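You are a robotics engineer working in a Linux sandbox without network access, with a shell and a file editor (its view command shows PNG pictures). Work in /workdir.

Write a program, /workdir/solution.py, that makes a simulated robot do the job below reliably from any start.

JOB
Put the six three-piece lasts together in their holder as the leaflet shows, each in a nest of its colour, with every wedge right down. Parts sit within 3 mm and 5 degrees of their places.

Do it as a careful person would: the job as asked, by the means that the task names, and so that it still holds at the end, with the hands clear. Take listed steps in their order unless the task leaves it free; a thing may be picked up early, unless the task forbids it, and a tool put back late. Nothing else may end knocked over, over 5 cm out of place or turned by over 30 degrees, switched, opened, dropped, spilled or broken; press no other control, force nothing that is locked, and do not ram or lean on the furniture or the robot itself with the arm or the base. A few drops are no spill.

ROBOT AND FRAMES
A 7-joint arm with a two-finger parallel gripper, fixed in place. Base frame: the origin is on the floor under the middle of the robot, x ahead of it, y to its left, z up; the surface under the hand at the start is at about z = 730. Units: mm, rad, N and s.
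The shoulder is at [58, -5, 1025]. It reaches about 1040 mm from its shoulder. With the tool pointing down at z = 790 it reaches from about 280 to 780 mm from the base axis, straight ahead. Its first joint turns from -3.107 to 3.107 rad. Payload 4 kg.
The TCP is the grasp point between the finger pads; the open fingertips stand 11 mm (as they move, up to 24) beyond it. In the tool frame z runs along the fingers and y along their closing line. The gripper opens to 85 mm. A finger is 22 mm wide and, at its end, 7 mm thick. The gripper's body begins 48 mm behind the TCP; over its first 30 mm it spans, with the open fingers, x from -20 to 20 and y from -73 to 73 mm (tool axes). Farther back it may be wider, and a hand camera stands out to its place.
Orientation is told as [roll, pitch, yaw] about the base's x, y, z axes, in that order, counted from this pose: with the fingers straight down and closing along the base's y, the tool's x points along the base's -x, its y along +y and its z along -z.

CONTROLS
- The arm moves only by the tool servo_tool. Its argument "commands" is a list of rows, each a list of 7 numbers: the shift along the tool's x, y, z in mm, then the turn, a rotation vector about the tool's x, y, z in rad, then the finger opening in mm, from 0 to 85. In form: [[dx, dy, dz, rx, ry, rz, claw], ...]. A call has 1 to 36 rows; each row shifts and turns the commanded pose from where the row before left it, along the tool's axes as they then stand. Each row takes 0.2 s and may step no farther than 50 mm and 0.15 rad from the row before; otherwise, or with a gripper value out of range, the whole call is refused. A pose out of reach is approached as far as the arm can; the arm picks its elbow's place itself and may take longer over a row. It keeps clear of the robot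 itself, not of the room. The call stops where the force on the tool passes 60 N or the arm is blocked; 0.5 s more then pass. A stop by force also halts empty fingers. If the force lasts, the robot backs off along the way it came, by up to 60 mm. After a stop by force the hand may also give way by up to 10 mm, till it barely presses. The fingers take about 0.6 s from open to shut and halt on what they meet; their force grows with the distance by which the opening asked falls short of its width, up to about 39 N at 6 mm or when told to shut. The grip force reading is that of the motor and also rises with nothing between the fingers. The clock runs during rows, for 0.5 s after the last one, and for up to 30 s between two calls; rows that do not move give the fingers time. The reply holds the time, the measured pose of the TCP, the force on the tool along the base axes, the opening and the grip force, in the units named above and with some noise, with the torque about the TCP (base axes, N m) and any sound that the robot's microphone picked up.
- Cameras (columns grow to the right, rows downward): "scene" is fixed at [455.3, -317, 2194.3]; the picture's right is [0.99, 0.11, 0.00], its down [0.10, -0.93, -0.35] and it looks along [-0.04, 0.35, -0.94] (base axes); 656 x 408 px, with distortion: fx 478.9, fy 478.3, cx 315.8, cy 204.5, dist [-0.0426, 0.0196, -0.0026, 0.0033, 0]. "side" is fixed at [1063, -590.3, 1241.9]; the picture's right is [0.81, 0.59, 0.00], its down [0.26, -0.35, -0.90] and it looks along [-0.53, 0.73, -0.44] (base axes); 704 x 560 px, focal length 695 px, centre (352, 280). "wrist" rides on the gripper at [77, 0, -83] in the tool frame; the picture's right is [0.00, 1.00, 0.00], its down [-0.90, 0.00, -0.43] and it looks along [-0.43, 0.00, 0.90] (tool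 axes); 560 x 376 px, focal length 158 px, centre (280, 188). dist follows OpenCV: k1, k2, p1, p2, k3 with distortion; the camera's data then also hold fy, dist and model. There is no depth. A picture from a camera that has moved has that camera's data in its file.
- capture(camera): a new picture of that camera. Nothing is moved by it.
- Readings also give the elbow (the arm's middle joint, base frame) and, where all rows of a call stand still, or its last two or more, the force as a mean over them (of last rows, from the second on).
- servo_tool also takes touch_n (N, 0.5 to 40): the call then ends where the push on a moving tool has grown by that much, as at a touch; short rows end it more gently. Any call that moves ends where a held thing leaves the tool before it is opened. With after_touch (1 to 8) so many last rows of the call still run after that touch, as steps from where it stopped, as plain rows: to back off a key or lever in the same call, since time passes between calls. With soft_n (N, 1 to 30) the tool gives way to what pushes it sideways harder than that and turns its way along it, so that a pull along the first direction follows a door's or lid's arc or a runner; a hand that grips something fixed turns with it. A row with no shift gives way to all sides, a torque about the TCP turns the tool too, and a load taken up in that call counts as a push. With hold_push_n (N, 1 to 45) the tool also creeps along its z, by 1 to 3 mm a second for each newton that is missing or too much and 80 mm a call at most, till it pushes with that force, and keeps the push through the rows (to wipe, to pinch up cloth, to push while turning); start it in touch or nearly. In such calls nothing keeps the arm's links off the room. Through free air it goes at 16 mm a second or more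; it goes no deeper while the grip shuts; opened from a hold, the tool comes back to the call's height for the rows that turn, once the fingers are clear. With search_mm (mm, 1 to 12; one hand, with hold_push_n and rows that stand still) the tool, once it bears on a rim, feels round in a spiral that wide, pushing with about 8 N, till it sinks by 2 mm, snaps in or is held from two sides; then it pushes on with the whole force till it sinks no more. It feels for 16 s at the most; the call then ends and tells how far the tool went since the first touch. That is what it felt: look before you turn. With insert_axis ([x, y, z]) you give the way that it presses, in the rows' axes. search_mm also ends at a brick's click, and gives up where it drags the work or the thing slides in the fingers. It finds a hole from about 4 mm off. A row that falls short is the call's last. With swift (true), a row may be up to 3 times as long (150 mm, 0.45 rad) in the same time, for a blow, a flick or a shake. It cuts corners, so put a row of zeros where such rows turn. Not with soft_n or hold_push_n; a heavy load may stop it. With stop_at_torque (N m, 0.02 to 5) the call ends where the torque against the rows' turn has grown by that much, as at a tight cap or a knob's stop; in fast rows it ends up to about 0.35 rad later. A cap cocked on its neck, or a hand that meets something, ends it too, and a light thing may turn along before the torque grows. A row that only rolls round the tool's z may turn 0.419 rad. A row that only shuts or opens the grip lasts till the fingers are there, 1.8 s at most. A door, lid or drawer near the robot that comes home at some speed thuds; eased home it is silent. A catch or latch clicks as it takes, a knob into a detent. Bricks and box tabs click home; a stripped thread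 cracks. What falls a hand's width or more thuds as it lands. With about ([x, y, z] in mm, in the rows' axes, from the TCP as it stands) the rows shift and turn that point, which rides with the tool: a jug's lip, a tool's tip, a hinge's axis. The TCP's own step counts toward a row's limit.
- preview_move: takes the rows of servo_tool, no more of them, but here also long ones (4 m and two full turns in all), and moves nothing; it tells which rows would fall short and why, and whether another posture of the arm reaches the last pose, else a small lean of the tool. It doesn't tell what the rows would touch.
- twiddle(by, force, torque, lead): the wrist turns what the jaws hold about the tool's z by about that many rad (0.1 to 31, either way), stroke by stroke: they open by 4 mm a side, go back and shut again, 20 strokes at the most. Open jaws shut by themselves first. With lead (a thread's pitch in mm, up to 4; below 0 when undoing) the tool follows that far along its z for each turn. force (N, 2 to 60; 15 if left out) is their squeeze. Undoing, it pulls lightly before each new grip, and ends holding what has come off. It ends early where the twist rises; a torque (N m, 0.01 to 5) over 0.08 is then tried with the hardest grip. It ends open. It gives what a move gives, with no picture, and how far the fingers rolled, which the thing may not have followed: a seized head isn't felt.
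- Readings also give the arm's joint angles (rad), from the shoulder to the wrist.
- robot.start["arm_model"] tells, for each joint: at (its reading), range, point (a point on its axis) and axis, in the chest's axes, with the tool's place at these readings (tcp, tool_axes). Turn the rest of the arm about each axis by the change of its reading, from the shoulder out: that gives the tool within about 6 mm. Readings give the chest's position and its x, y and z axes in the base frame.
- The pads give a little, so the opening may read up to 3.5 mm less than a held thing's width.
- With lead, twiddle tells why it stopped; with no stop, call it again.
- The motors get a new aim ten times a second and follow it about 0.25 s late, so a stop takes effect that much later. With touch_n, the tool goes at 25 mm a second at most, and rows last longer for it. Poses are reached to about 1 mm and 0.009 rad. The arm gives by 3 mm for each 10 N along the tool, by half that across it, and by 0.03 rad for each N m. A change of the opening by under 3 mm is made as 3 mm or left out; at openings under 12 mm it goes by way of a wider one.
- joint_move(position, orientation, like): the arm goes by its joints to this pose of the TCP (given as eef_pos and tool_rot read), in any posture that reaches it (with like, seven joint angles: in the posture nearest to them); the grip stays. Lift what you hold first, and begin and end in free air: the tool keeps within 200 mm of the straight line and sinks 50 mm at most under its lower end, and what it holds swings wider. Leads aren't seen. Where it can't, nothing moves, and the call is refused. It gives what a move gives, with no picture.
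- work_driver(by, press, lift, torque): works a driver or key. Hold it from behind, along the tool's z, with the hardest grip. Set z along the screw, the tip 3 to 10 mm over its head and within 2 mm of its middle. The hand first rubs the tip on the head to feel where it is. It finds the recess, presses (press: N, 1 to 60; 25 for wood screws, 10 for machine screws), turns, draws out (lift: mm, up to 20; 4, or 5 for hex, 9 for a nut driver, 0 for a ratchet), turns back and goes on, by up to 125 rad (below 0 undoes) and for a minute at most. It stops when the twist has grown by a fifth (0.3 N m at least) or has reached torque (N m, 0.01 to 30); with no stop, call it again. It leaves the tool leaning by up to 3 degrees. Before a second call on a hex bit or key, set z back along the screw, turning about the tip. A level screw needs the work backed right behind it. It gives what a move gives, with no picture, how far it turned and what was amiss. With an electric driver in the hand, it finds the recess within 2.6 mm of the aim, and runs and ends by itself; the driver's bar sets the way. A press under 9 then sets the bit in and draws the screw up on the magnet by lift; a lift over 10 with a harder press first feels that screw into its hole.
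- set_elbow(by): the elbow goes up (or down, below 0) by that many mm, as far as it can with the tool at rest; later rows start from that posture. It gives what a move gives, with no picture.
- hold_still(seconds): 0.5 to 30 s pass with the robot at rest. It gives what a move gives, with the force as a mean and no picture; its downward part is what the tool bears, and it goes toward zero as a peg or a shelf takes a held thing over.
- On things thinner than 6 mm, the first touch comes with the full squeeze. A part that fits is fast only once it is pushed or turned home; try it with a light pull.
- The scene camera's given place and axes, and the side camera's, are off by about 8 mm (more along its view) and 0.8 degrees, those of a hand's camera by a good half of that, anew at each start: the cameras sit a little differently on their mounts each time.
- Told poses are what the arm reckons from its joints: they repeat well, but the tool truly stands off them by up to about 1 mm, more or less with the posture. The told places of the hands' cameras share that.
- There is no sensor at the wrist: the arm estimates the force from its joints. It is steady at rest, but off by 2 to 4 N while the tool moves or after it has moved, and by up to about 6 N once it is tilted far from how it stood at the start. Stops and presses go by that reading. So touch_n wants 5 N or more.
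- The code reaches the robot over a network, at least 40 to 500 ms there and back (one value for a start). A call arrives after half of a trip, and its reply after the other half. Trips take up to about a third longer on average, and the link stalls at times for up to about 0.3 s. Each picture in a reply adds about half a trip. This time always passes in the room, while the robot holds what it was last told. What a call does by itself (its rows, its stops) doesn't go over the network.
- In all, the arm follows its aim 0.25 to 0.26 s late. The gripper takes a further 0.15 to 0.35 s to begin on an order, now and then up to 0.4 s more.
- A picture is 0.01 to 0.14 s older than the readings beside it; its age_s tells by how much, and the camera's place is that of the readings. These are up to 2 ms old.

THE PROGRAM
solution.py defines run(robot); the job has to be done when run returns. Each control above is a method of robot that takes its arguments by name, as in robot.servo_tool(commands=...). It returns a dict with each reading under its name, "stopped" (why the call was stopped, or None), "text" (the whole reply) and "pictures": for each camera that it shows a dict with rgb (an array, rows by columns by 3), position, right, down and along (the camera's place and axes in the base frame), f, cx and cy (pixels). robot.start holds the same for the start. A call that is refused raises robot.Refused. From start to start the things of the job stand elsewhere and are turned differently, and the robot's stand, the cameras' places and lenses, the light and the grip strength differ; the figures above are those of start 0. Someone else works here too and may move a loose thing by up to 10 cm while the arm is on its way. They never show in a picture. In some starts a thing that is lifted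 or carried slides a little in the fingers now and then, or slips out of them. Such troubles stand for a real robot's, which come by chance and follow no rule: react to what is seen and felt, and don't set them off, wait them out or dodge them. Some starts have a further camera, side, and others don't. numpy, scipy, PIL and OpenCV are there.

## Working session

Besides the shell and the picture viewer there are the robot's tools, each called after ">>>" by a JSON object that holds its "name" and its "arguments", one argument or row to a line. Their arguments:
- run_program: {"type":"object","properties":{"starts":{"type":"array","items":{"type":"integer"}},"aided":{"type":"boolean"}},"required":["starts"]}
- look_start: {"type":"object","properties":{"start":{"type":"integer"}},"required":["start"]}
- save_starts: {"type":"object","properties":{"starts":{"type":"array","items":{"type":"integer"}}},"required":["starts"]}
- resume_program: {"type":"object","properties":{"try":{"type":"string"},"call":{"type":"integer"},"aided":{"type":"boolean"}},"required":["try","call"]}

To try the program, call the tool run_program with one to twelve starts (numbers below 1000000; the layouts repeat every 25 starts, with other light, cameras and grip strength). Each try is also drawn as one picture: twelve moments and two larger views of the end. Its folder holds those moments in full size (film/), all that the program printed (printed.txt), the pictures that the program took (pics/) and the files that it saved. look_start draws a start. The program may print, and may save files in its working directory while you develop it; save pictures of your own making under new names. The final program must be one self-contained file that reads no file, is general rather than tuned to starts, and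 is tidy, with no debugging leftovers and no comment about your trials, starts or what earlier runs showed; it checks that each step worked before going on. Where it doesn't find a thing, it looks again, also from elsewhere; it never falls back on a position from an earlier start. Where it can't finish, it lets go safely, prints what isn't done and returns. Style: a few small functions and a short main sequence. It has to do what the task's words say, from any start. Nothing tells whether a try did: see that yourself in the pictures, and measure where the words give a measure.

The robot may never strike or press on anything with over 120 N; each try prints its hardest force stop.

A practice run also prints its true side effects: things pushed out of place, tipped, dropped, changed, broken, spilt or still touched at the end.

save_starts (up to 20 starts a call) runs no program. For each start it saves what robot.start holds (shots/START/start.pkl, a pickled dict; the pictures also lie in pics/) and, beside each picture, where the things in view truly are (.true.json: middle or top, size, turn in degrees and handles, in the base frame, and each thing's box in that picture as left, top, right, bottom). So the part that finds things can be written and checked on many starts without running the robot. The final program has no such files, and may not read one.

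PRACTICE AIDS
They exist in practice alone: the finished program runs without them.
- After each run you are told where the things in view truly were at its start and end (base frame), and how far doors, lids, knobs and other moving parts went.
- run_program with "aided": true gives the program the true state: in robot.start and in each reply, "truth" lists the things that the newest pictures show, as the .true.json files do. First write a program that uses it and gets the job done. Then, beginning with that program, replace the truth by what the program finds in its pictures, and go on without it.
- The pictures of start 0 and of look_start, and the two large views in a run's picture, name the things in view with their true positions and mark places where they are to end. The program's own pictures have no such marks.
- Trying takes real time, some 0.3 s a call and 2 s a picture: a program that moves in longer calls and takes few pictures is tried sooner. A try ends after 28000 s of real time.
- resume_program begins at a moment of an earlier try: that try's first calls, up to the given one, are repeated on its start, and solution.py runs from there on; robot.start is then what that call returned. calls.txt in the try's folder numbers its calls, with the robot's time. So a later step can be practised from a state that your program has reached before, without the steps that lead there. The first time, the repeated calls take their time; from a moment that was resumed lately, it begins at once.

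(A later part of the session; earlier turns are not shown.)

>>> {"name": "run_program", "arguments": {
  "starts": [0],
  "aided": true
}}

```text
start 0: the program ran to its end; ended at 17 s after 28 calls; force stops 0; side effects: none; picture: runs/003_start0/film.png
truly, at the start (base frame, mm): left last toe middle [313.0, 614.0, 763.0], turned -156.0 degrees; last heel middle [804.0, -162.0, 765.0], turned -70.0 degrees; last wedge middle [578.0, 133.0, 772.0], turned 179.0 degrees; right last toe middle [882.0, -83.0, 765.0], turned 83.0 degrees; last heel middle [108.0, 477.0, 756.0], turned 75.0 degrees; last wedge middle [425.0, 282.0, 772.0], turned -99.0 degrees; left last toe middle [888.0, 66.0, 767.0], turned 168.0 degrees; last heel middle [315.0, 291.0, 767.0], turned 96.0 degrees; last wedge middle [411.0, 122.0, 774.0], turned -33.0 degrees; right last toe middle [247.0, 541.0, 766.0], turned -138.0 degrees; last heel middle [535.0, 6.0, 767.0], turned -17.0 degrees; last wedge middle [641.0, 35.0, 774.0], turned 120.0 degrees; left last toe middle [687.0, -78.0, 769.0], turned 74.0 degrees; last heel middle [260.0, 329.0, 769.0], turned -45.0 degrees; last wedge middle [490.0, 67.0, 776.0], turned 121.0 degrees; right last toe middle [432.0, 532.0, 769.0], turned -42.0 degrees
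truly, at the end (base frame, mm): left last toe middle [313.0, 614.0, 763.0], turned -156.0 degrees; last heel middle [804.0, -162.0, 765.0], turned -70.0 degrees; last wedge middle [578.0, 133.0, 772.0], turned 179.0 degrees; right last toe middle [882.0, -83.0, 765.0], turned 83.0 degrees; last heel middle [108.0, 477.0, 756.0], turned 75.0 degrees; last wedge middle [425.0, 282.0, 772.0], turned -99.0 degrees; left last toe middle [888.0, 66.0, 767.0], turned 168.0 degrees; last heel middle [315.0, 291.0, 767.0], turned 96.0 degrees; last wedge middle [411.0, 122.0, 774.0], turned -33.0 degrees; right last toe middle [247.0, 541.0, 766.0], turned -138.0 degrees; last heel middle [535.0, 6.0, 767.0], turned -17.0 degrees; last wedge middle [641.0, 35.0, 774.0], turned 120.0 degrees; left last toe middle [687.0, -78.0, 769.0], turned 74.0 degrees; last heel middle [260.0, 329.0, 769.0], turned -45.0 degrees; last wedge middle [490.0, 67.0, 776.0], turned 121.0 degrees; right last toe middle [432.0, 532.0, 769.0], turned -42.0 degrees
: 'last wedge', 'centre': [425.0, 282.0, 772.0], 'size': [38.0, 29.0, 66.0], 'yaw': -99.0, 'tilt': 0, 'foot_top_z': [739.0, 805.0]}, {'name': 'left last toe', 'centre': [888.0, 66.0, 767.0], 'size': [53.0, 71.0, 55.0], 'yaw': 168.0, 'tilt': 0, 'foot_top_z': [739.0, 794.0]}, {'name': 'last heel', 'centre': [315.0, 291.0, 767.0], 'size': [41.0, 41.0, 55.0], 'yaw': 96.0, 'tilt': 0, 'foot_top_z': [739.0, 794.0]}, {'name': 'last wedge', 'centre': [411.0, 122.0, 774.0], 'size': [41.0, 30.0, 69.0], 'yaw': -33.0, 'tilt': 0, 'foot_top_z': [739.0, 808.0]}, {'name': 'right last toe', 'centre': [247.0, 541.0, 766.0], 'size': [53.0, 71.0, 55.0], 'yaw': -138.0, 'tilt': 14, 'foot_top_z': [730.0, 801.0]}, {'name': 'last heel', 'centre': [535.0, 6.0, 767.0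], 'size': [41.0, 41.0, 55.0], 'yaw': -17.0, 'tilt': 0, 'foot_top_z': [739.0, 794.0]}, {'name': 'last wedge', 'centre': [641.0, 35.0, 774.0], 'size': [41.0, 30.0, 69.0], 'yaw': 120.0, 'tilt': 0, 'foot_top_z': [739.0, 808.0]}, {'name': 'left last toe', 'centre': [687.0, -78.0, 769.0], 'size': [56.0, 76.0, 59.0], 'yaw': 74.0, 'tilt': 0, 'foot_top_z': [739.0, 798.0]}, {'name': 'last heel', 'centre': [260.0, 329.0, 769.0], 'size': [43.0, 44.0, 59.0], 'yaw': -45.0, 'tilt': 0, 'foot_top_z': [739.0, 798.0]}, {'name': 'last wedge', 'centre': [490.0, 67.0, 776.0], 'size': [43.0, 32.0, 73.0], 'yaw': 121.0, 'tilt': 0, 'foot_top_z': [739.0, 812.0]}, {'name': 'right last toe', 'centre': [432.0, 532.0, 769.0], 'size': [56.0, 76.0, 59.0], 'yaw': -42.0, 'tilt': 0, 'foot_top_z': [739.0, 798.0]}], 'pictures': {}}
0.9532573223114014 [687, -78, 835] time: 16.4
eef_pos: [687.2, -77.7, 834.2]
tool_rot: [-0.004, 0.002, -0.28]
force: [-0.3, 0.0, -1.3]
wrist_torque: [0.03, -0.04, 0.07]
gripper_width: 85.2
finger_force: 0.0
joint angles: [-0.45, 1.124, -0.911, 0.997, 0.822, 1.344, 2.564]
elbow: [396.0, -171.9, 1211.0]
joints allow a turn about the tool's z of: [6.283, -0.524]
chest position: [0.1, -0.1, 1024.7]
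chest axes: [[1.0, -0.0001, 0.0], [0.0001, 1.0, 0.0], [0.0, 0.0, 1.0]] ['stopped', 'text', 'time', 'eef_pos', 'tool_rot', 'force', 'wrist_torque', 'gripper_width', 'finger_force', 'joint angles', 'elbow', "joints allow a turn about the tool's z of", 'chest position', 'chest axes', 'truth', 'pictures'] []
cap 0.29900455474853516 taken ['stopped', 'text', 'taken', 'truth', 'pictures']
cap 0.37481045722961426 taken ['stopped', 'text', 'taken', 'truth', 'pictures']
cap 0.37169623374938965 taken ['stopped', 'text', 'taken', 'truth', 'pictures']
```

```bash
cd /workdir; ls -R runs/003_start0 | head -70; cat runs/003_start0/calls.txt | cut -c1-200 | head -12; python3 - <<'E'
import re
t=open('runs/003_start0/printed.txt').read()
t=re.sub(r"'truth': \[.*?\]\}\]","",t)
print(t[:4500])
E
```

```text
runs/003_start0:
calls.txt
film
film.png
log.pkl
pics
printed.txt
solution.py

runs/003_start0/film:
00_0s.png
01_0s.png
02_6s.png
03_6s.png
04_6s.png
05_12s.png
06_12s.png
07_17s.png
08_17s.png
09_17s.png
10_17s.png
11_17s.png

runs/003_start0/pics:
000_scene.json
000_scene.png
000_side.json
000_side.png
000_wrist.json
000_wrist.png
003_wrist.json
003_wrist.png
006_wrist.json
006_wrist.png
010_wrist.json
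010_wrist.png
013_wrist.json
013_wrist.png
016_wrist.json
016_wrist.png
022_wrist.json
022_wrist.png
025_wrist.json
025_wrist.png
028_wrist.json
028_wrist.png
029_scene.json
029_scene.png
030_side.json
030_side.png
1 0.1 s preview_move
2 2.6 s servo_tool
3 2.6 s capture
4 2.7 s preview_move
5 4.1 s servo_tool
6 4.1 s capture
7 4.2 s preview_move
8 5.9 s servo_tool
9 6.0 s capture
10 6.1 s preview_move
11 8.2 s servo_tool
12 8.2 s capture
/workdir/runs/003_start0 ['.link', 'solution.py', 'printed.txt', 'pics'] 3.13.15 (main, Aug  5 2026, 12:25:43) [GCC 15.3.0] 2 ['Refused', 'start']
PREVIEW {'stopped': None, 'text': 'every row is in reach', 'every row is in reach': '', , 'pictures': {}}
1.224524974822998 [560, 270, 950] time: 2.6
eef_pos: [560.1, 269.8, 950.9]
tool_rot: [-0.002, 0.0, 0.78]
force: [0.1, 0.0, -0.5]
wrist_torque: [0.08, 0.0, -0.01]
gripper_width: 85.2
finger_force: 0.1
joint angles: [0.075, 0.873, -0.965, 1.15, 0.689, 1.436, 2.988]
elbow: [379.0, 16.0, 1299.1]
joints allow a turn about the tool's z of: [6.283, -0.175]
chest position: [0.1, -0.1, 1024.7]
chest axes: [[1.0, 0.0, 0.0], [0.0, 1.0, 0.0], [0.0, 0.0, 1.0]] ['stopped', 'text', 'time', 'eef_pos', 'tool_rot', 'force', 'wrist_torque', 'gripper_width', 'finger_force', 'joint angles', 'elbow', "joints allow a turn about the tool's z of", 'chest position', 'chest axes', 'truth', 'pictures'] []
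cap 0.3748195171356201 taken ['stopped', 'text', 'taken', 'truth', 'pictures']
PREVIEW {'stopped': None, 'text': 'every row is in reach', 'every row is in reach': '', , 'pictures': {}}
0.722165584564209 [640, 350, 920] time: 4.1
eef_pos: [639.5, 350.4, 919.5]
tool_rot: [0.004, -0.52, 0.79]
force: [-1.0, 0.3, -2.3]
wrist_torque: [0.24, -0.25, -0.03]
gripper_width: 85.2
finger_force: 0.0
joint angles: [-0.037, 0.908, -1.004, 1.428, 0.965, 0.735, 2.78]
elbow: [388.1, -19.9, 1288.0]
joints allow a turn about the tool's z of: [6.283, -0.349]
chest position: [0.1, -0.1, 1024.7]
chest axes: [[1.0, 0.0, 0.0], [0.0, 1.0, 0.0], [0.0, 0.0, 1.0]] ['stopped', 'text', 'time', 'eef_pos', 'tool_rot', 'force', 'wrist_torque', 'gripper_width', 'finger_force', 'joint angles', 'elbow', "joints allow a turn about the tool's z of", 'chest position', 'chest axes', 'truth', 'pictures'] []
cap 0.2873709201812744 taken ['stopped', 'text', 'taken', 'truth', 'pictures']
PREVIEW {'stopped': None, 'text': 'every row is in reach', 'every row is in reach': '', , 'pictures': {}}
0.8177919387817383 [600, 400, 900] time: 5.9
eef_pos: [601.3, 399.7, 898.8]
tool_rot: [0.002, -0.528, 0.783]
force: [-0.1, 0.8, -2.0]
wrist_torque: [0.23, -0.09, 0.03]
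gripper_width: 85.2
finger_force: 0.1
joint angles: [0.105, 0.88, -0.902, 1.499, 1.038, 0.651, 2.571]
elbow: [379.9, 25.9, 1297.1]
joints allow a turn about the tool's z of: [6.283, -0.524]
chest position: [0.1, -0.1, 1024.7]
chest axes: [[1.0, 0.0, 0.0], [0.0, 1.0, 0.0], [0.0, 0.0, 1.0]] ['stopped', 'text', 'time', 'eef_pos', 'tool_rot', 'force', 'wrist_torque', 'gripper_width', 'finger_force', 'joint angles', 'elbow', "joints allow a turn about the tool's z of", 'chest position', 'chest axes', 'truth', 'pictures'] []
cap 0.42557787895202637 taken ['stopped', 'text', 'taken', 'truth', 'pictures']
PREVIEW {'stopped': None, 'text': 'every row is in reach', 'every row is in reach': '', , 'pictures': {}}
0.9948122501373291 [700, 300, 900] time: 8.2
eef_pos: [699.0, 301.6, 901.7]
tool_rot: [-0.007, -0.524, 0.787]
force: [-1.3, 0.4, -2.3]
wrist_torque: [0.19, -0.39, -0.01]
gripper_width: 85.2
finger_force: 0.1
joint angles: [-0.117, 1.002, -1.019, 1.311, 0.951, 0.763, 2.955]
elbow: [407.9, -49.0, 1256.1]
joints allow a turn about the tool's z of: [6.283, -0.175]
chest position: [0.1, -0.1, 1024.7]
chest axes: [[1.0, 0.0, 0.0], [0.0, 1.0, 0.0], [0.0, 0.0, 1.0]] ['stopped', 'text', 'time', 'eef_pos', 'tool_rot', 'force', 'wrist_torque', 'gripper_width', 'finger_force', 'joint angles', 'elbow', "joints allow a turn about the tool's z of", 'chest position', 'chest axes', 'truth', 'pictures'] []
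cap 0.2642207145690918 taken ['stopped', 'text', 'taken', 'truth', 'pictures']
PREVIEW {'stopped': None, 'text': 'every row is in reach', 'every row is in reach': '', , 'pictures': {}}
1.00154447555542 [560, 270, 830] time: 10.4
eef_pos: [559.5, 268.9, 830.5]
tool_rot: [0.003, 0.005, 0.786]
force: [-0.3, -0.2, -0.4]
wrist_torque: [0.14, 0.0, 0.1]
gripper_width: 85.2
finger_force: 0.1
joint angles: [0.059, 1.018, -0.923, 1.316, 0.813, 1.201, 2.892]
elbow: [414.8, 13.0, 1249.8]
joints allow a turn about the tool's z of: [6.283, -0.349]
chest position: [0.1, -0.1, 1024.7]
chest axes: [[1.0, 0.0, 0.0], [0.0, 1.0, 0.0], [0.0, 0.0, 1.0]] ['stopped', 'text', 'time', 'eef_pos', 'tool_rot', 'force', 'wrist_torque', 'gripper_width', 'finger_force', 'joint angles', 'elbow', "joints allow a turn about the tool's z of", 'chest position', 'chest axes', 'truth', 'pictures'] []
cap 0.3360912799835205 taken ['stopped', 'tex
```

```bash
cd /workdir; cat > mont.py <<'E'
import sys
from PIL import Image
# mont.py out cols scale files...
out,cols,sc=sys.argv[1],int(sys.argv[2]),float(sys.argv[3]); fs=sys.argv[4:]
ims=[Image.open(f).convert('RGB') for f in fs]
ims=[i.resize((int(i.width*sc),int(i.height*sc)),Image.LANCZOS) for i in ims]
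w=max(i.width for i in ims);h=max(i.height for i in ims)
W=Image.new('RGB',(w*cols,h*((len(ims)+cols-1)//cols)))
for k,i in enumerate(ims): W.paste(i,((k%cols)*w,(k//cols)*h))
W.save(out)
E
P=runs/003_start0/pics; python3 mont.py v/a.png 2 1.7 $P/006_wrist.png $P/016_wrist.png $P/025_wrist.png $P/028_wrist.png
```

```text
(no output)
```

View /workdir/v/a.png

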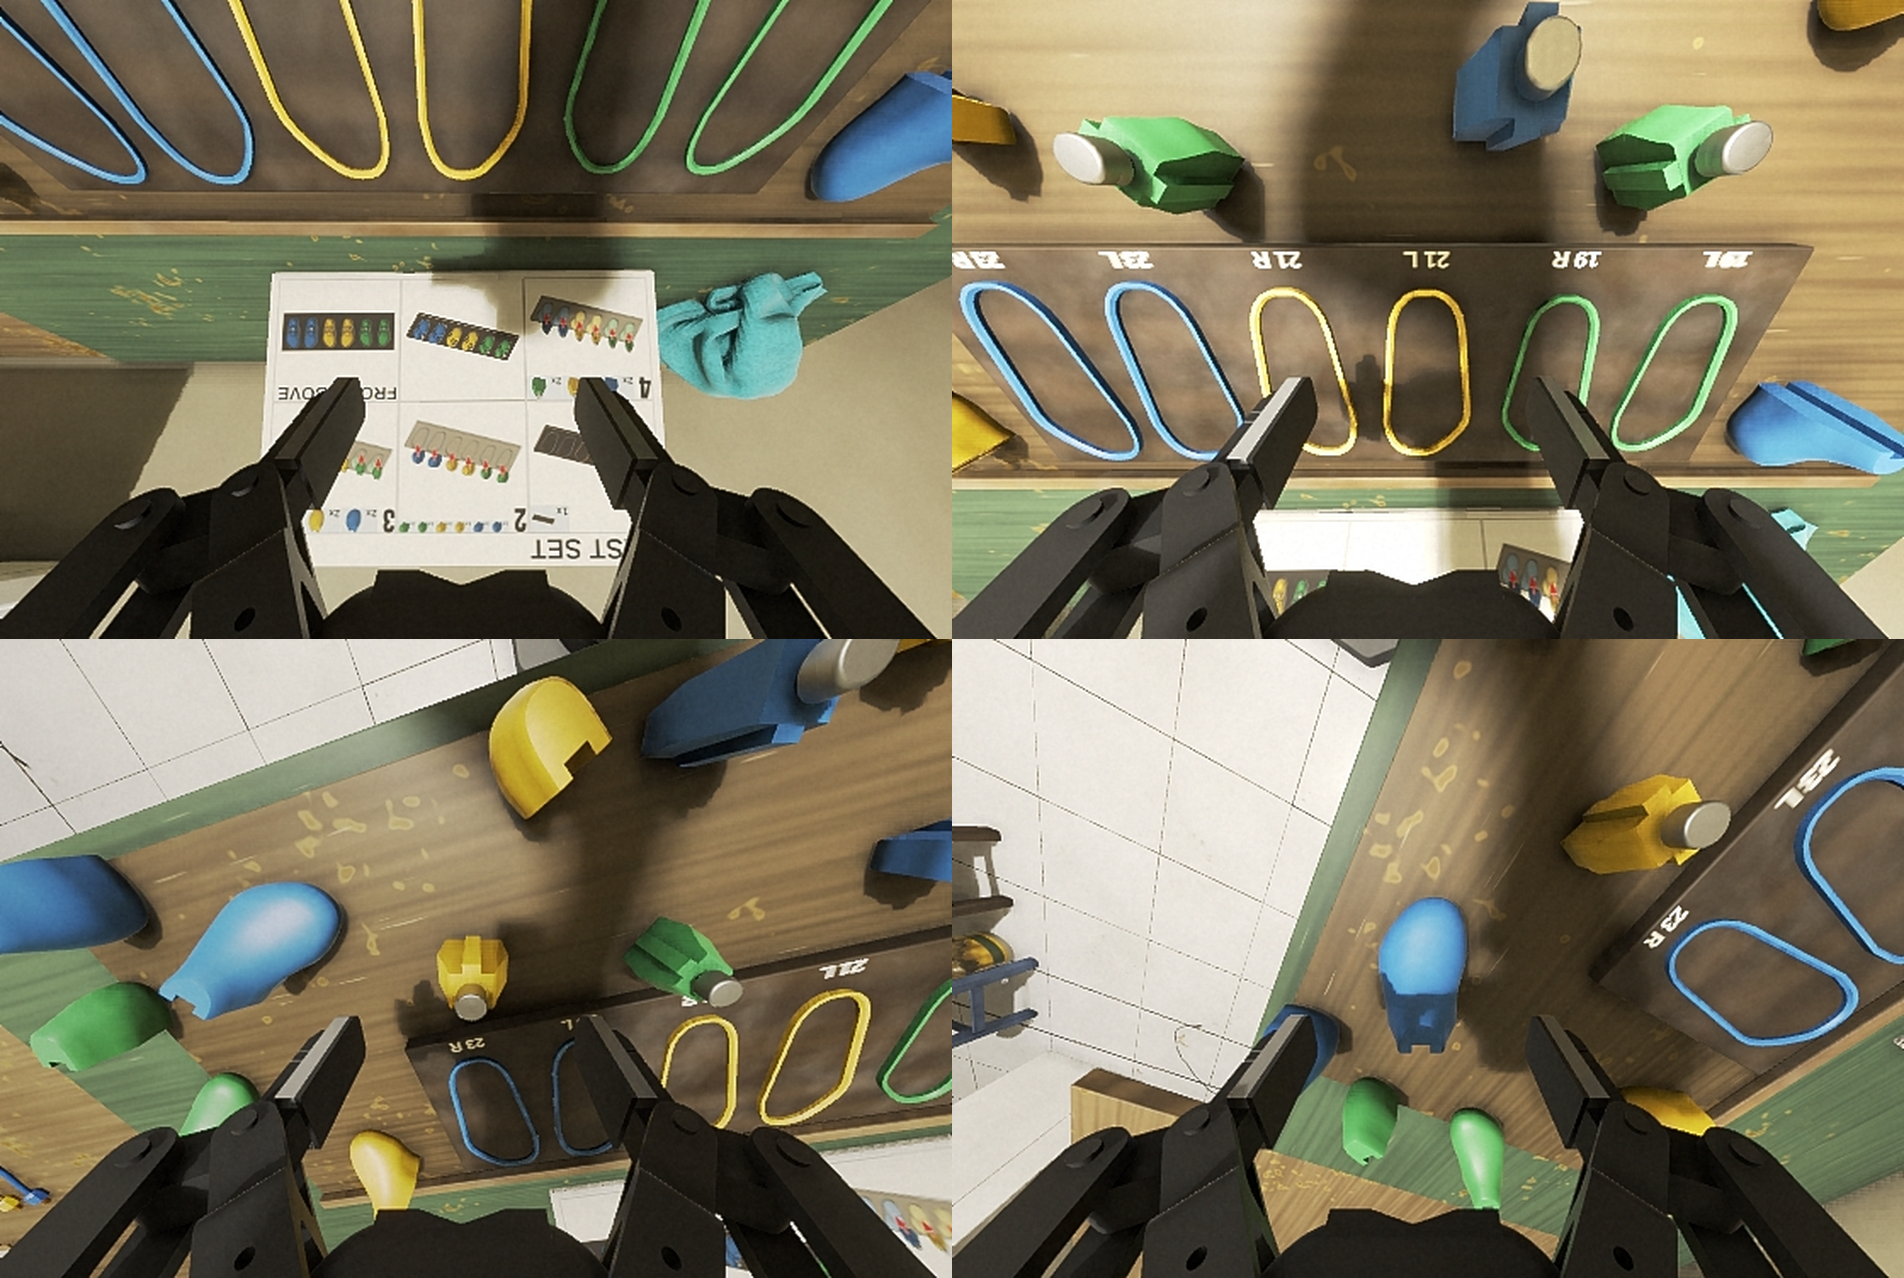

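```bash
cd /workdir; python3 -c "
from PIL import Image
im=Image.open('shots/5/pics/000_side.png')
im.crop((380,100,680,350)).resize((1500,1250),Image.LANCZOS).save('v/a.png')
"
```

```text
(no output)
```

View /workdir/v/a.png

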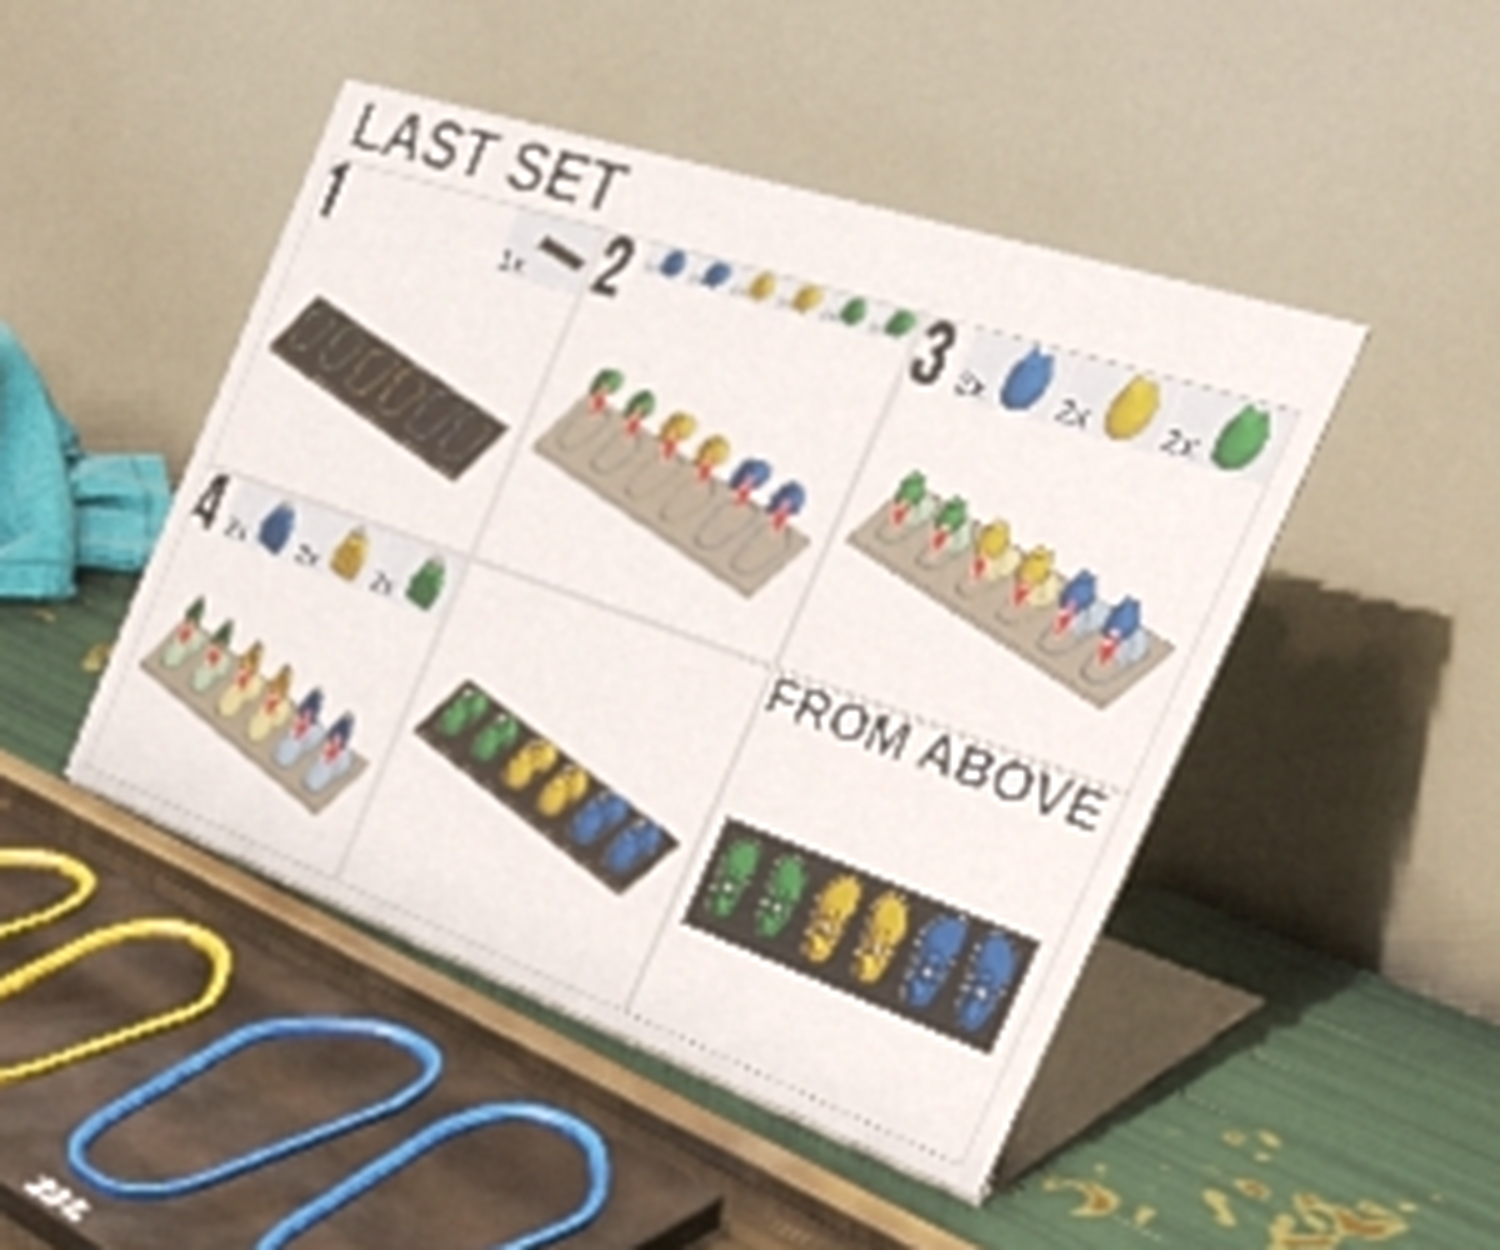

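View /workdir/runs/003_start0/film.png

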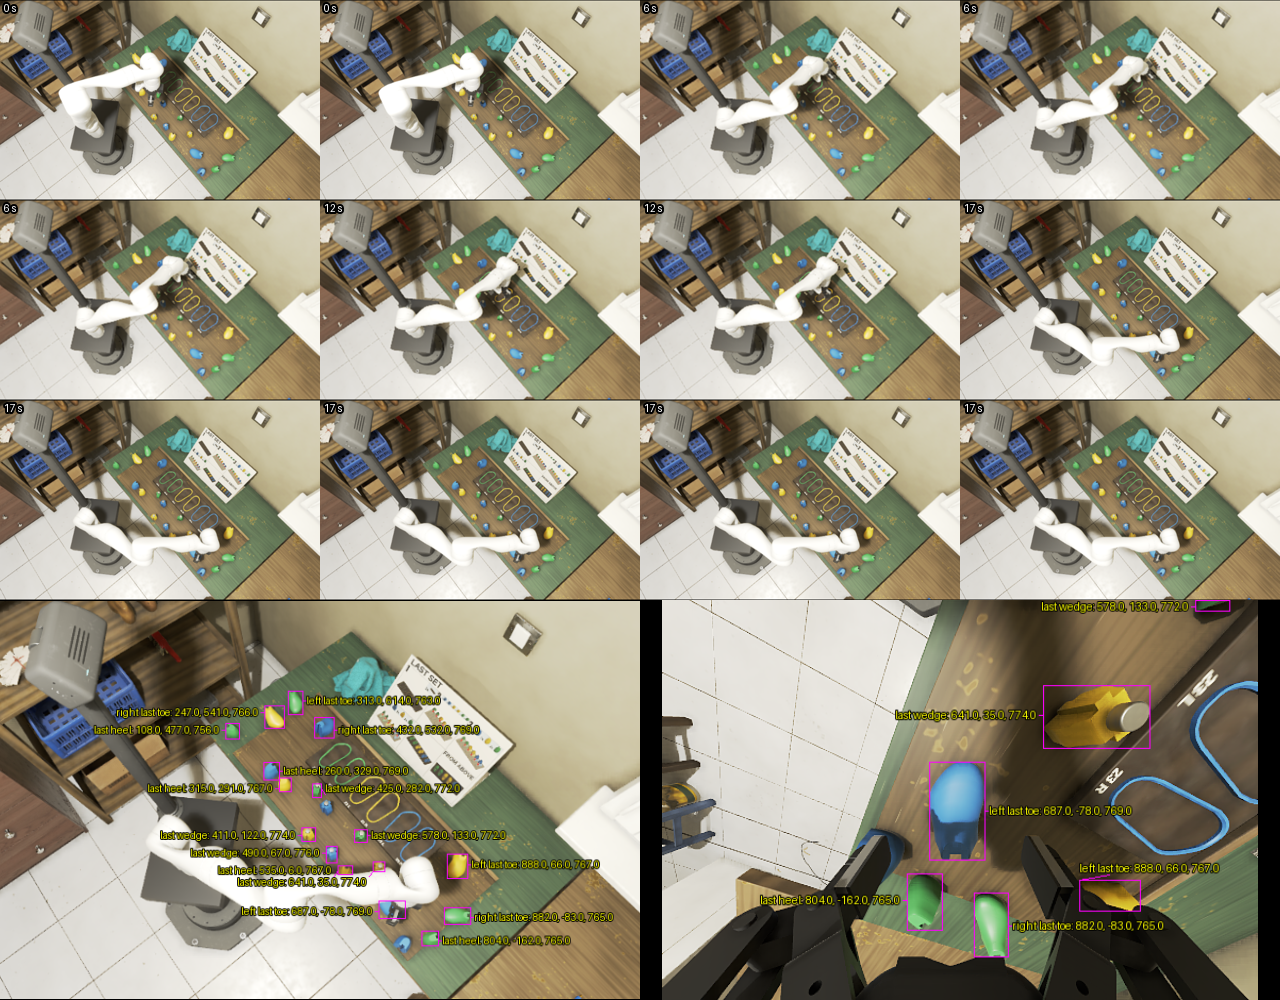

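```bash
cd /workdir
python3 - <<'E'
import pickle
L=pickle.load(open('/workdir/runs/003_start0/log.pkl','rb'))
seen={}
for r in L:
    print(list(r.get('pictures',{})),len(r['truth']),end='; ')
    for t in r['truth']: seen[(t['name'],tuple(t['centre']))]=t
print()
for k,t in seen.items(): print(t)
E
cat > dev.py <<'E'
import numpy as np, pickle, os, sys, time
from scipy.spatial.transform import Rotation as Rot
R0=np.diag([-1.,1,-1])
def pose(r): return np.array(r['eef_pos'],float), Rot.from_euler('xyz',r['tool_rot']).as_matrix()@R0
def rows_to(p,R,p1,R1,w,step=45,turn=0.14):
    rv=Rot.from_matrix(R.T@R1).as_rotvec()
    n=int(max(1,np.ceil(np.linalg.norm(p1-p)/step),np.ceil(np.linalg.norm(rv)/turn)))
    rows=[];Rc=R.copy();dR=Rot.from_rotvec(rv/n).as_matrix()
    for i in range(n):
        rows.append([*(Rc.T@(p1-p)/n),*(rv/n),w]);Rc=Rc@dR
    return [[float(x) for x in r] for r in rows]
def Rt(yaw,tilt=0,roll=0):
    return Rot.from_euler('z',yaw,degrees=True).as_matrix()@Rot.from_euler('y',-tilt,degrees=True).as_matrix()@Rot.from_euler('x',roll,degrees=True).as_matrix()@R0
CAM=np.array([77,0,-83.])
class Dev:
    def __init__(s,robot):
        s.robot=robot; s.r=robot.start; s.log=[]; s.w=85
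    def go(s,p1,R1=None,w=None,check=True,step=45,**kw):
        p,R=pose(s.r)
        if R1 is None: R1=R
        if w is not None: s.w=w
        rows=rows_to(p,R,np.array(p1,float),R1,s.w,step)
        if check:
            pv=s.robot.preview_move(commands=rows[:36])['text']
            if 'every row is in reach' not in pv:
                print('PREVIEW',np.round(p1),pv); return False
        for i in range(0,len(rows),36):
            s.r=s.robot.servo_tool(commands=rows[i:i+36],**kw)
            if s.r['stopped']: print('STOPPED',s.r['stopped']); break
        return True
    def grip(s,w):
        s.w=w; s.r=s.robot.servo_tool(commands=[[0,0,0,0,0,0,w]])
    def cap(s,c='wrist',tag=None):
        x=s.robot.capture(camera=c)
        s.log.append(dict(cam=c,tag=tag,pic=x['pictures'][c],truth=x.get('truth'),r={k:v for k,v in s.r.items() if k not in('pictures','truth')}))
        return x
    def show(s,*a):
        r=s.r; print(*a,{k:r[k] for k in ('time','eef_pos','tool_rot','force','gripper_width','finger_force','joint angles')})
    def save(s): pickle.dump(s.log,open('log.pkl','wb'))
E
cat > solution.py <<'E'
import sys; sys.path.insert(0,'/workdir')
from dev import *
def run(robot):
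    d=Dev(robot)
    # repeatability / correction behaviour
    tgt=np.array([520,200,900.]); R=Rt(0)
    d.go(tgt,R); d.show('first')
    for i in range(4):
        d.go(tgt,R,check=False); d.show('again')
    for i in range(2):
        d.r=robot.servo_tool(commands=[[0,0,0,0,0,0,85]]); d.show('zero')
    for i in range(6):
        d.r=robot.servo_tool(commands=[[0,0.3,0,0,0,0,85]]); d.show('y+0.3')
    for i in range(3):
        d.r=robot.servo_tool(commands=[[0,0,20,0,0,0,85]]); d.show('z+20')
        d.r=robot.servo_tool(commands=[[0,0,-20,0,0,0,85]]); d.show('z-20')
    for w in (85,70,55,40,25,10,0):
        d.grip(w); d.show('w',w); d.cap(tag=('fingers',w))
    d.grip(85)
    # holder views
    for yaw in (45,0,-45,-90,-135,-180,-225,-270):
        Rr=Rt(yaw)
        for c,z in (([560,270],900),([520,330],840),([640,190],840)):
            p=np.array([*c,z])-np.array([*(Rr@CAM)[:2],0])*0.4
            if d.go(p,Rr): d.cap(tag='holder'); 
        d.show(yaw)
    d.save()
E
```

```text
['scene', 'wrist', 'side'] 16; [] 16; ['wrist'] 16; [] 16; ['wrist'] 16; [] 16; ['wrist'] 16; [] 16; ['wrist'] 16; [] 16; ['wrist'] 16; [] 16; [] 16; ['wrist'] 16; [] 16; ['wrist'] 16; [] 16; ['wrist'] 16; ['scene'] 16; ['side'] 16; 
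{'name': 'left last toe', 'centre': [313.0, 614.0, 763.0], 'size': [49.0, 66.0, 52.0], 'yaw': -156.0, 'tilt': 12, 'foot_top_z': [729.0, 796.0]}
{'name': 'last heel', 'centre': [804.0, -162.0, 765.0], 'size': [38.0, 39.0, 52.0], 'yaw': -70.0, 'tilt': 0, 'foot_top_z': [739.0, 791.0]}
{'name': 'last wedge', 'centre': [578.0, 133.0, 772.0], 'size': [38.0, 29.0, 66.0], 'yaw': 179.0, 'tilt': 0, 'foot_top_z': [739.0, 805.0]}
{'name': 'right last toe', 'centre': [882.0, -83.0, 765.0], 'size': [49.0, 66.0, 52.0], 'yaw': 83.0, 'tilt': 0, 'foot_top_z': [739.0, 791.0]}
{'name': 'last heel', 'centre': [108.0, 477.0, 756.0], 'size': [38.0, 39.0, 52.0], 'yaw': 75.0, 'tilt': 0, 'foot_top_z': [730.0, 782.0]}
{'name': 'last wedge', 'centre': [425.0, 282.0, 772.0], 'size': [38.0, 29.0, 66.0], 'yaw': -99.0, 'tilt': 0, 'foot_top_z': [739.0, 805.0]}
{'name': 'left last toe', 'centre': [888.0, 66.0, 767.0], 'size': [53.0, 71.0, 55.0], 'yaw': 168.0, 'tilt': 0, 'foot_top_z': [739.0, 794.0]}
{'name': 'last heel', 'centre': [315.0, 291.0, 767.0], 'size': [41.0, 41.0, 55.0], 'yaw': 96.0, 'tilt': 0, 'foot_top_z': [739.0, 794.0]}
{'name': 'last wedge', 'centre': [411.0, 122.0, 774.0], 'size': [41.0, 30.0, 69.0], 'yaw': -33.0, 'tilt': 0, 'foot_top_z': [739.0, 808.0]}
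{'name': 'right last toe', 'centre': [247.0, 541.0, 766.0], 'size': [53.0, 71.0, 55.0], 'yaw': -138.0, 'tilt': 14, 'foot_top_z': [730.0, 801.0]}
{'name': 'last heel', 'centre': [535.0, 6.0, 767.0], 'size': [41.0, 41.0, 55.0], 'yaw': -17.0, 'tilt': 0, 'foot_top_z': [739.0, 794.0]}
{'name': 'last wedge', 'centre': [641.0, 35.0, 774.0], 'size': [41.0, 30.0, 69.0], 'yaw': 120.0, 'tilt': 0, 'foot_top_z': [739.0, 808.0]}
{'name': 'left last toe', 'centre': [687.0, -78.0, 769.0], 'size': [56.0, 76.0, 59.0], 'yaw': 74.0, 'tilt': 0, 'foot_top_z': [739.0, 798.0]}
{'name': 'last heel', 'centre': [260.0, 329.0, 769.0], 'size': [43.0, 44.0, 59.0], 'yaw': -45.0, 'tilt': 0, 'foot_top_z': [739.0, 798.0]}
{'name': 'last wedge', 'centre': [490.0, 67.0, 776.0], 'size': [43.0, 32.0, 73.0], 'yaw': 121.0, 'tilt': 0, 'foot_top_z': [739.0, 812.0]}
{'name': 'right last toe', 'centre': [432.0, 532.0, 769.0], 'size': [56.0, 76.0, 59.0], 'yaw': -42.0, 'tilt': 0, 'foot_top_z': [739.0, 798.0]}
```

>>> {"name": "run_program", "arguments": {
  "starts": [0],
  "aided": true
}}

```text
start 0: the program ran to its end; ended at 67 s after 107 calls; force stops 0; side effects: none; picture: runs/004_start0/film.png
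truly, at the start (base frame, mm): left last toe middle [313.0, 614.0, 763.0], turned -156.0 degrees; last heel middle [804.0, -162.0, 765.0], turned -70.0 degrees; last wedge middle [578.0, 133.0, 772.0], turned 179.0 degrees; right last toe middle [882.0, -83.0, 765.0], turned 83.0 degrees; last heel middle [108.0, 477.0, 756.0], turned 75.0 degrees; last wedge middle [425.0, 282.0, 772.0], turned -99.0 degrees; left last toe middle [888.0, 66.0, 767.0], turned 168.0 degrees; last heel middle [315.0, 291.0, 767.0], turned 96.0 degrees; last wedge middle [411.0, 122.0, 774.0], turned -33.0 degrees; right last toe middle [247.0, 541.0, 766.0], turned -138.0 degrees; last heel middle [535.0, 6.0, 767.0], turned -17.0 degrees; last wedge middle [641.0, 35.0, 774.0], turned 120.0 degrees; left last toe middle [687.0, -78.0, 769.0], turned 74.0 degrees; last heel middle [260.0, 329.0, 769.0], turned -45.0 degrees; last wedge middle [490.0, 67.0, 776.0], turned 121.0 degrees; right last toe middle [432.0, 532.0, 769.0], turned -42.0 degrees
truly, at the end (base frame, mm): left last toe middle [313.0, 614.0, 763.0], turned -156.0 degrees; last heel middle [804.0, -162.0, 765.0], turned -70.0 degrees; last wedge middle [578.0, 133.0, 772.0], turned 179.0 degrees; right last toe middle [882.0, -83.0, 765.0], turned 83.0 degrees; last heel middle [108.0, 477.0, 756.0], turned 75.0 degrees; last wedge middle [425.0, 282.0, 772.0], turned -99.0 degrees; left last toe middle [888.0, 66.0, 767.0], turned 168.0 degrees; last heel middle [315.0, 291.0, 767.0], turned 96.0 degrees; last wedge middle [411.0, 122.0, 774.0], turned -33.0 degrees; right last toe middle [247.0, 541.0, 766.0], turned -138.0 degrees; last heel middle [535.0, 6.0, 767.0], turned -17.0 degrees; last wedge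 middle [641.0, 35.0, 774.0], turned 120.0 degrees; left last toe middle [687.0, -78.0, 769.0], turned 74.0 degrees; last heel middle [260.0, 329.0, 769.0], turned -45.0 degrees; last wedge middle [490.0, 67.0, 776.0], turned 121.0 degrees; right last toe middle [432.0, 532.0, 769.0], turned -42.0 degrees
ef_pos': [519.7, 202.0, 900.0], 'tool_rot': [0.002, -0.002, -0.002], 'force': [-0.7, -0.4, 0.4], 'gripper_width': 25.1, 'finger_force': 0.0, 'joint angles': [-0.045, 0.737, -0.799, 1.513, 0.56, 1.131, 2.274]}
w 10 {'time': 22.5, 'eef_pos': [519.7, 202.0, 900.0], 'tool_rot': [0.002, -0.002, -0.002], 'force': [-0.7, -0.3, 0.3], 'gripper_width': 9.9, 'finger_force': 0.1, 'joint angles': [-0.045, 0.737, -0.799, 1.513, 0.56, 1.131, 2.274]}
w 0 {'time': 23.7, 'eef_pos': [519.7, 202.0, 900.0], 'tool_rot': [0.002, -0.002, -0.002], 'force': [-0.7, -0.2, 0.1], 'gripper_width': 0.0, 'finger_force': 30.2, 'joint angles': [-0.045, 0.737, -0.799, 1.513, 0.56, 1.131, 2.274]}
45 {'time': 30.6, 'eef_pos': [662.2, 211.3, 841.0], 'tool_rot': [0.0, -0.001, 0.787], 'force': [0.0, 0.8, -0.5], 'gripper_width': 85.2, 'finger_force': 0.2, 'joint angles': [-0.047, 1.271, -1.306, 0.955, 1.173, 1.536, 3.068]}
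0 {'time': 36.2, 'eef_pos': [671.5, 190.6, 840.3], 'tool_rot': [0.005, 0.0, 0.002], 'force': [-1.3, -1.7, -0.1], 'gripper_width': 85.2, 'finger_force': 0.1, 'joint angles': [-0.068, 1.234, -1.201, 0.942, 1.079, 1.487, 2.353]}
-45 {'time': 41.9, 'eef_pos': [661.9, 167.1, 840.0], 'tool_rot': [0.0, 0.008, -0.787], 'force': [-0.3, -0.3, -0.2], 'gripper_width': 85.2, 'finger_force': 0.1, 'joint angles': [-0.115, 1.169, -1.093, 1.026, 0.967, 1.41, 1.593]}
-90 {'time': 46.8, 'eef_pos': [640.3, 159.3, 840.0], 'tool_rot': [-0.002, 0.007, -1.571], 'force': [-0.6, -0.3, -0.9], 'gripper_width': 85.2, 'finger_force': 0.0, 'joint angles': [-0.131, 1.079, -0.967, 1.152, 0.845, 1.299, 0.81]}
-135 {'time': 51.8, 'eef_pos': [618.8, 167.0, 839.9], 'tool_rot': [-0.003, 0.004, -2.354], 'force': [0.7, -0.4, 0.4], 'gripper_width': 85.2, 'finger_force': 0.1, 'joint angles': [-0.091, 0.988, -0.82, 1.246, 0.71, 1.194, 0.038]}
-180 {'time': 56.9, 'eef_pos': [609.8, 190.2, 840.3], 'tool_rot': [-0.003, 0.0, -3.142], 'force': [-1.3, -1.5, -1.3], 'gripper_width': 85.2, 'finger_force': 0.1, 'joint angles': [0.019, 0.93, -0.648, 1.255, 0.559, 1.133, -0.702]}
-225 {'time': 62.0, 'eef_pos': [617.2, 212.0, 840.0], 'tool_rot': [-0.002, -0.004, 2.36], 'force': [-1.1, 1.1, -1.7], 'gripper_width': 85.2, 'finger_force': 0.1, 'joint angles': [0.136, 0.918, -0.475, 1.19, 0.408, 1.124, -1.405]}
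-270 {'time': 67.0, 'eef_pos': [640.6, 221.4, 839.2], 'tool_rot': [0.004, -0.005, 1.571], 'force': [-1.1, 0.4, -1.1], 'gripper_width': 85.2, 'finger_force': 0.0, 'joint angles': [0.241, 0.944, -0.272, 1.065, 0.234, 1.161, -2.068]}
```

```bash
cd /workdir; head -26 runs/004_start0/printed.txt | sed "s/'gripper_width.*//" | cut -c1-170; P=runs/004_start0/pics; ls $P/*wrist.png | wc -l; python3 mont.py v/a.png 3 1.0 $(ls $P/*wrist.png | sed -n '2p;5p;8p;9p;10p;11p;15p;19p;22p')
```

```text
first {'time': 1.6, 'eef_pos': [519.7, 200.5, 899.4], 'tool_rot': [0.0, 0.004, -0.002], 'force': [0.9, 0.1, -1.5], 
again {'time': 2.4, 'eef_pos': [520.2, 200.3, 900.6], 'tool_rot': [0.002, -0.002, -0.002], 'force': [0.4, -0.1, -1.6], 
again {'time': 3.1, 'eef_pos': [520.3, 198.9, 900.3], 'tool_rot': [0.002, -0.002, -0.002], 'force': [0.7, -0.2, -1.1], 
again {'time': 3.9, 'eef_pos': [520.1, 200.4, 899.6], 'tool_rot': [-0.008, -0.002, 0.007], 'force': [0.2, -0.9, -0.7], 
again {'time': 4.6, 'eef_pos': [519.5, 200.2, 900.2], 'tool_rot': [0.002, -0.002, -0.002], 'force': [0.0, -0.5, -1.3], 
zero {'time': 5.4, 'eef_pos': [519.4, 199.9, 900.5], 'tool_rot': [0.002, -0.002, -0.002], 'force': [0.7, -0.3, -1.9], 
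zero {'time': 6.1, 'eef_pos': [519.4, 199.9, 900.4], 'tool_rot': [0.002, -0.002, -0.002], 'force': [0.5, -0.2, -1.8], 
y+0.3 {'time': 6.9, 'eef_pos': [519.4, 199.9, 900.4], 'tool_rot': [0.002, -0.002, -0.002], 'force': [0.5, -0.4, -1.7], 
y+0.3 {'time': 7.6, 'eef_pos': [519.4, 199.9, 900.4], 'tool_rot': [0.002, -0.002, -0.002], 'force': [0.6, -0.4, -1.6], 
y+0.3 {'time': 8.4, 'eef_pos': [519.4, 201.3, 900.6], 'tool_rot': [0.002, -0.002, -0.002], 'force': [0.4, -0.7, -2.1], 
y+0.3 {'time': 9.2, 'eef_pos': [519.3, 201.3, 900.5], 'tool_rot': [0.002, -0.002, -0.002], 'force': [0.4, -0.6, -2.0], 
y+0.3 {'time': 9.9, 'eef_pos': [519.3, 201.2, 900.5], 'tool_rot': [0.002, -0.002, -0.002], 'force': [0.4, -0.8, -2.0], 
y+0.3 {'time': 10.7, 'eef_pos': [519.3, 202.2, 900.6], 'tool_rot': [0.002, -0.002, -0.002], 'force': [0.4, -1.2, -1.6], 
z+20 {'time': 11.4, 'eef_pos': [519.4, 202.4, 880.3], 'tool_rot': [0.0, 0.0, 0.0], 'force': [-1.4, -0.3, -1.7], 
z-20 {'time': 12.2, 'eef_pos': [519.3, 202.0, 900.9], 'tool_rot': [0.002, -0.002, -0.002], 'force': [-0.9, 0.7, -0.8], 
z+20 {'time': 13.1, 'eef_pos': [519.9, 201.9, 880.2], 'tool_rot': [0.0, -0.002, -0.002], 'force': [-1.7, 0.5, -1.1], 
z-20 {'time': 13.8, 'eef_pos': [519.7, 201.9, 900.5], 'tool_rot': [0.002, -0.002, -0.002], 'force': [-0.6, 0.7, -1.0], 
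z+20 {'time': 14.6, 'eef_pos': [519.1, 202.2, 880.4], 'tool_rot': [0.0, 0.0, -0.002], 'force': [-1.1, 0.5, 0.8], 
z-20 {'time': 15.3, 'eef_pos': [520.1, 202.1, 900.3], 'tool_rot': [0.002, -0.002, -0.002], 'force': [-0.4, -0.4, -0.1], 
w 85 {'time': 16.1, 'eef_pos': [519.9, 202.1, 899.8], 'tool_rot': [0.002, -0.002, -0.002], 'force': [-0.7, -0.2, 0.1], 
w 70 {'time': 17.5, 'eef_pos': [519.7, 202.0, 899.9], 'tool_rot': [0.002, 0.0, -0.002], 'force': [-0.6, -0.2, 0.4], 
w 55 {'time': 18.8, 'eef_pos': [519.7, 202.0, 900.0], 'tool_rot': [0.002, -0.002, -0.002], 'force': [-0.6, -0.2, 0.4], 
w 40 {'time': 20.0, 'eef_pos': [519.7, 202.0, 900.0], 'tool_rot': [0.002, -0.002, -0.002], 'force': [-0.7, -0.3, 0.3], 
w 25 {'time': 21.3, 'eef_pos': [519.7, 202.0, 900.0], 'tool_rot': [0.002, -0.002, -0.002], 'force': [-0.7, -0.4, 0.4], 
w 10 {'time': 22.5, 'eef_pos': [519.7, 202.0, 900.0], 'tool_rot': [0.002, -0.002, -0.002], 'force': [-0.7, -0.3, 0.3], 
w 0 {'time': 23.7, 'eef_pos': [519.7, 202.0, 900.0], 'tool_rot': [0.002, -0.002, -0.002], 'force': [-0.7, -0.2, 0.1], 
32
```

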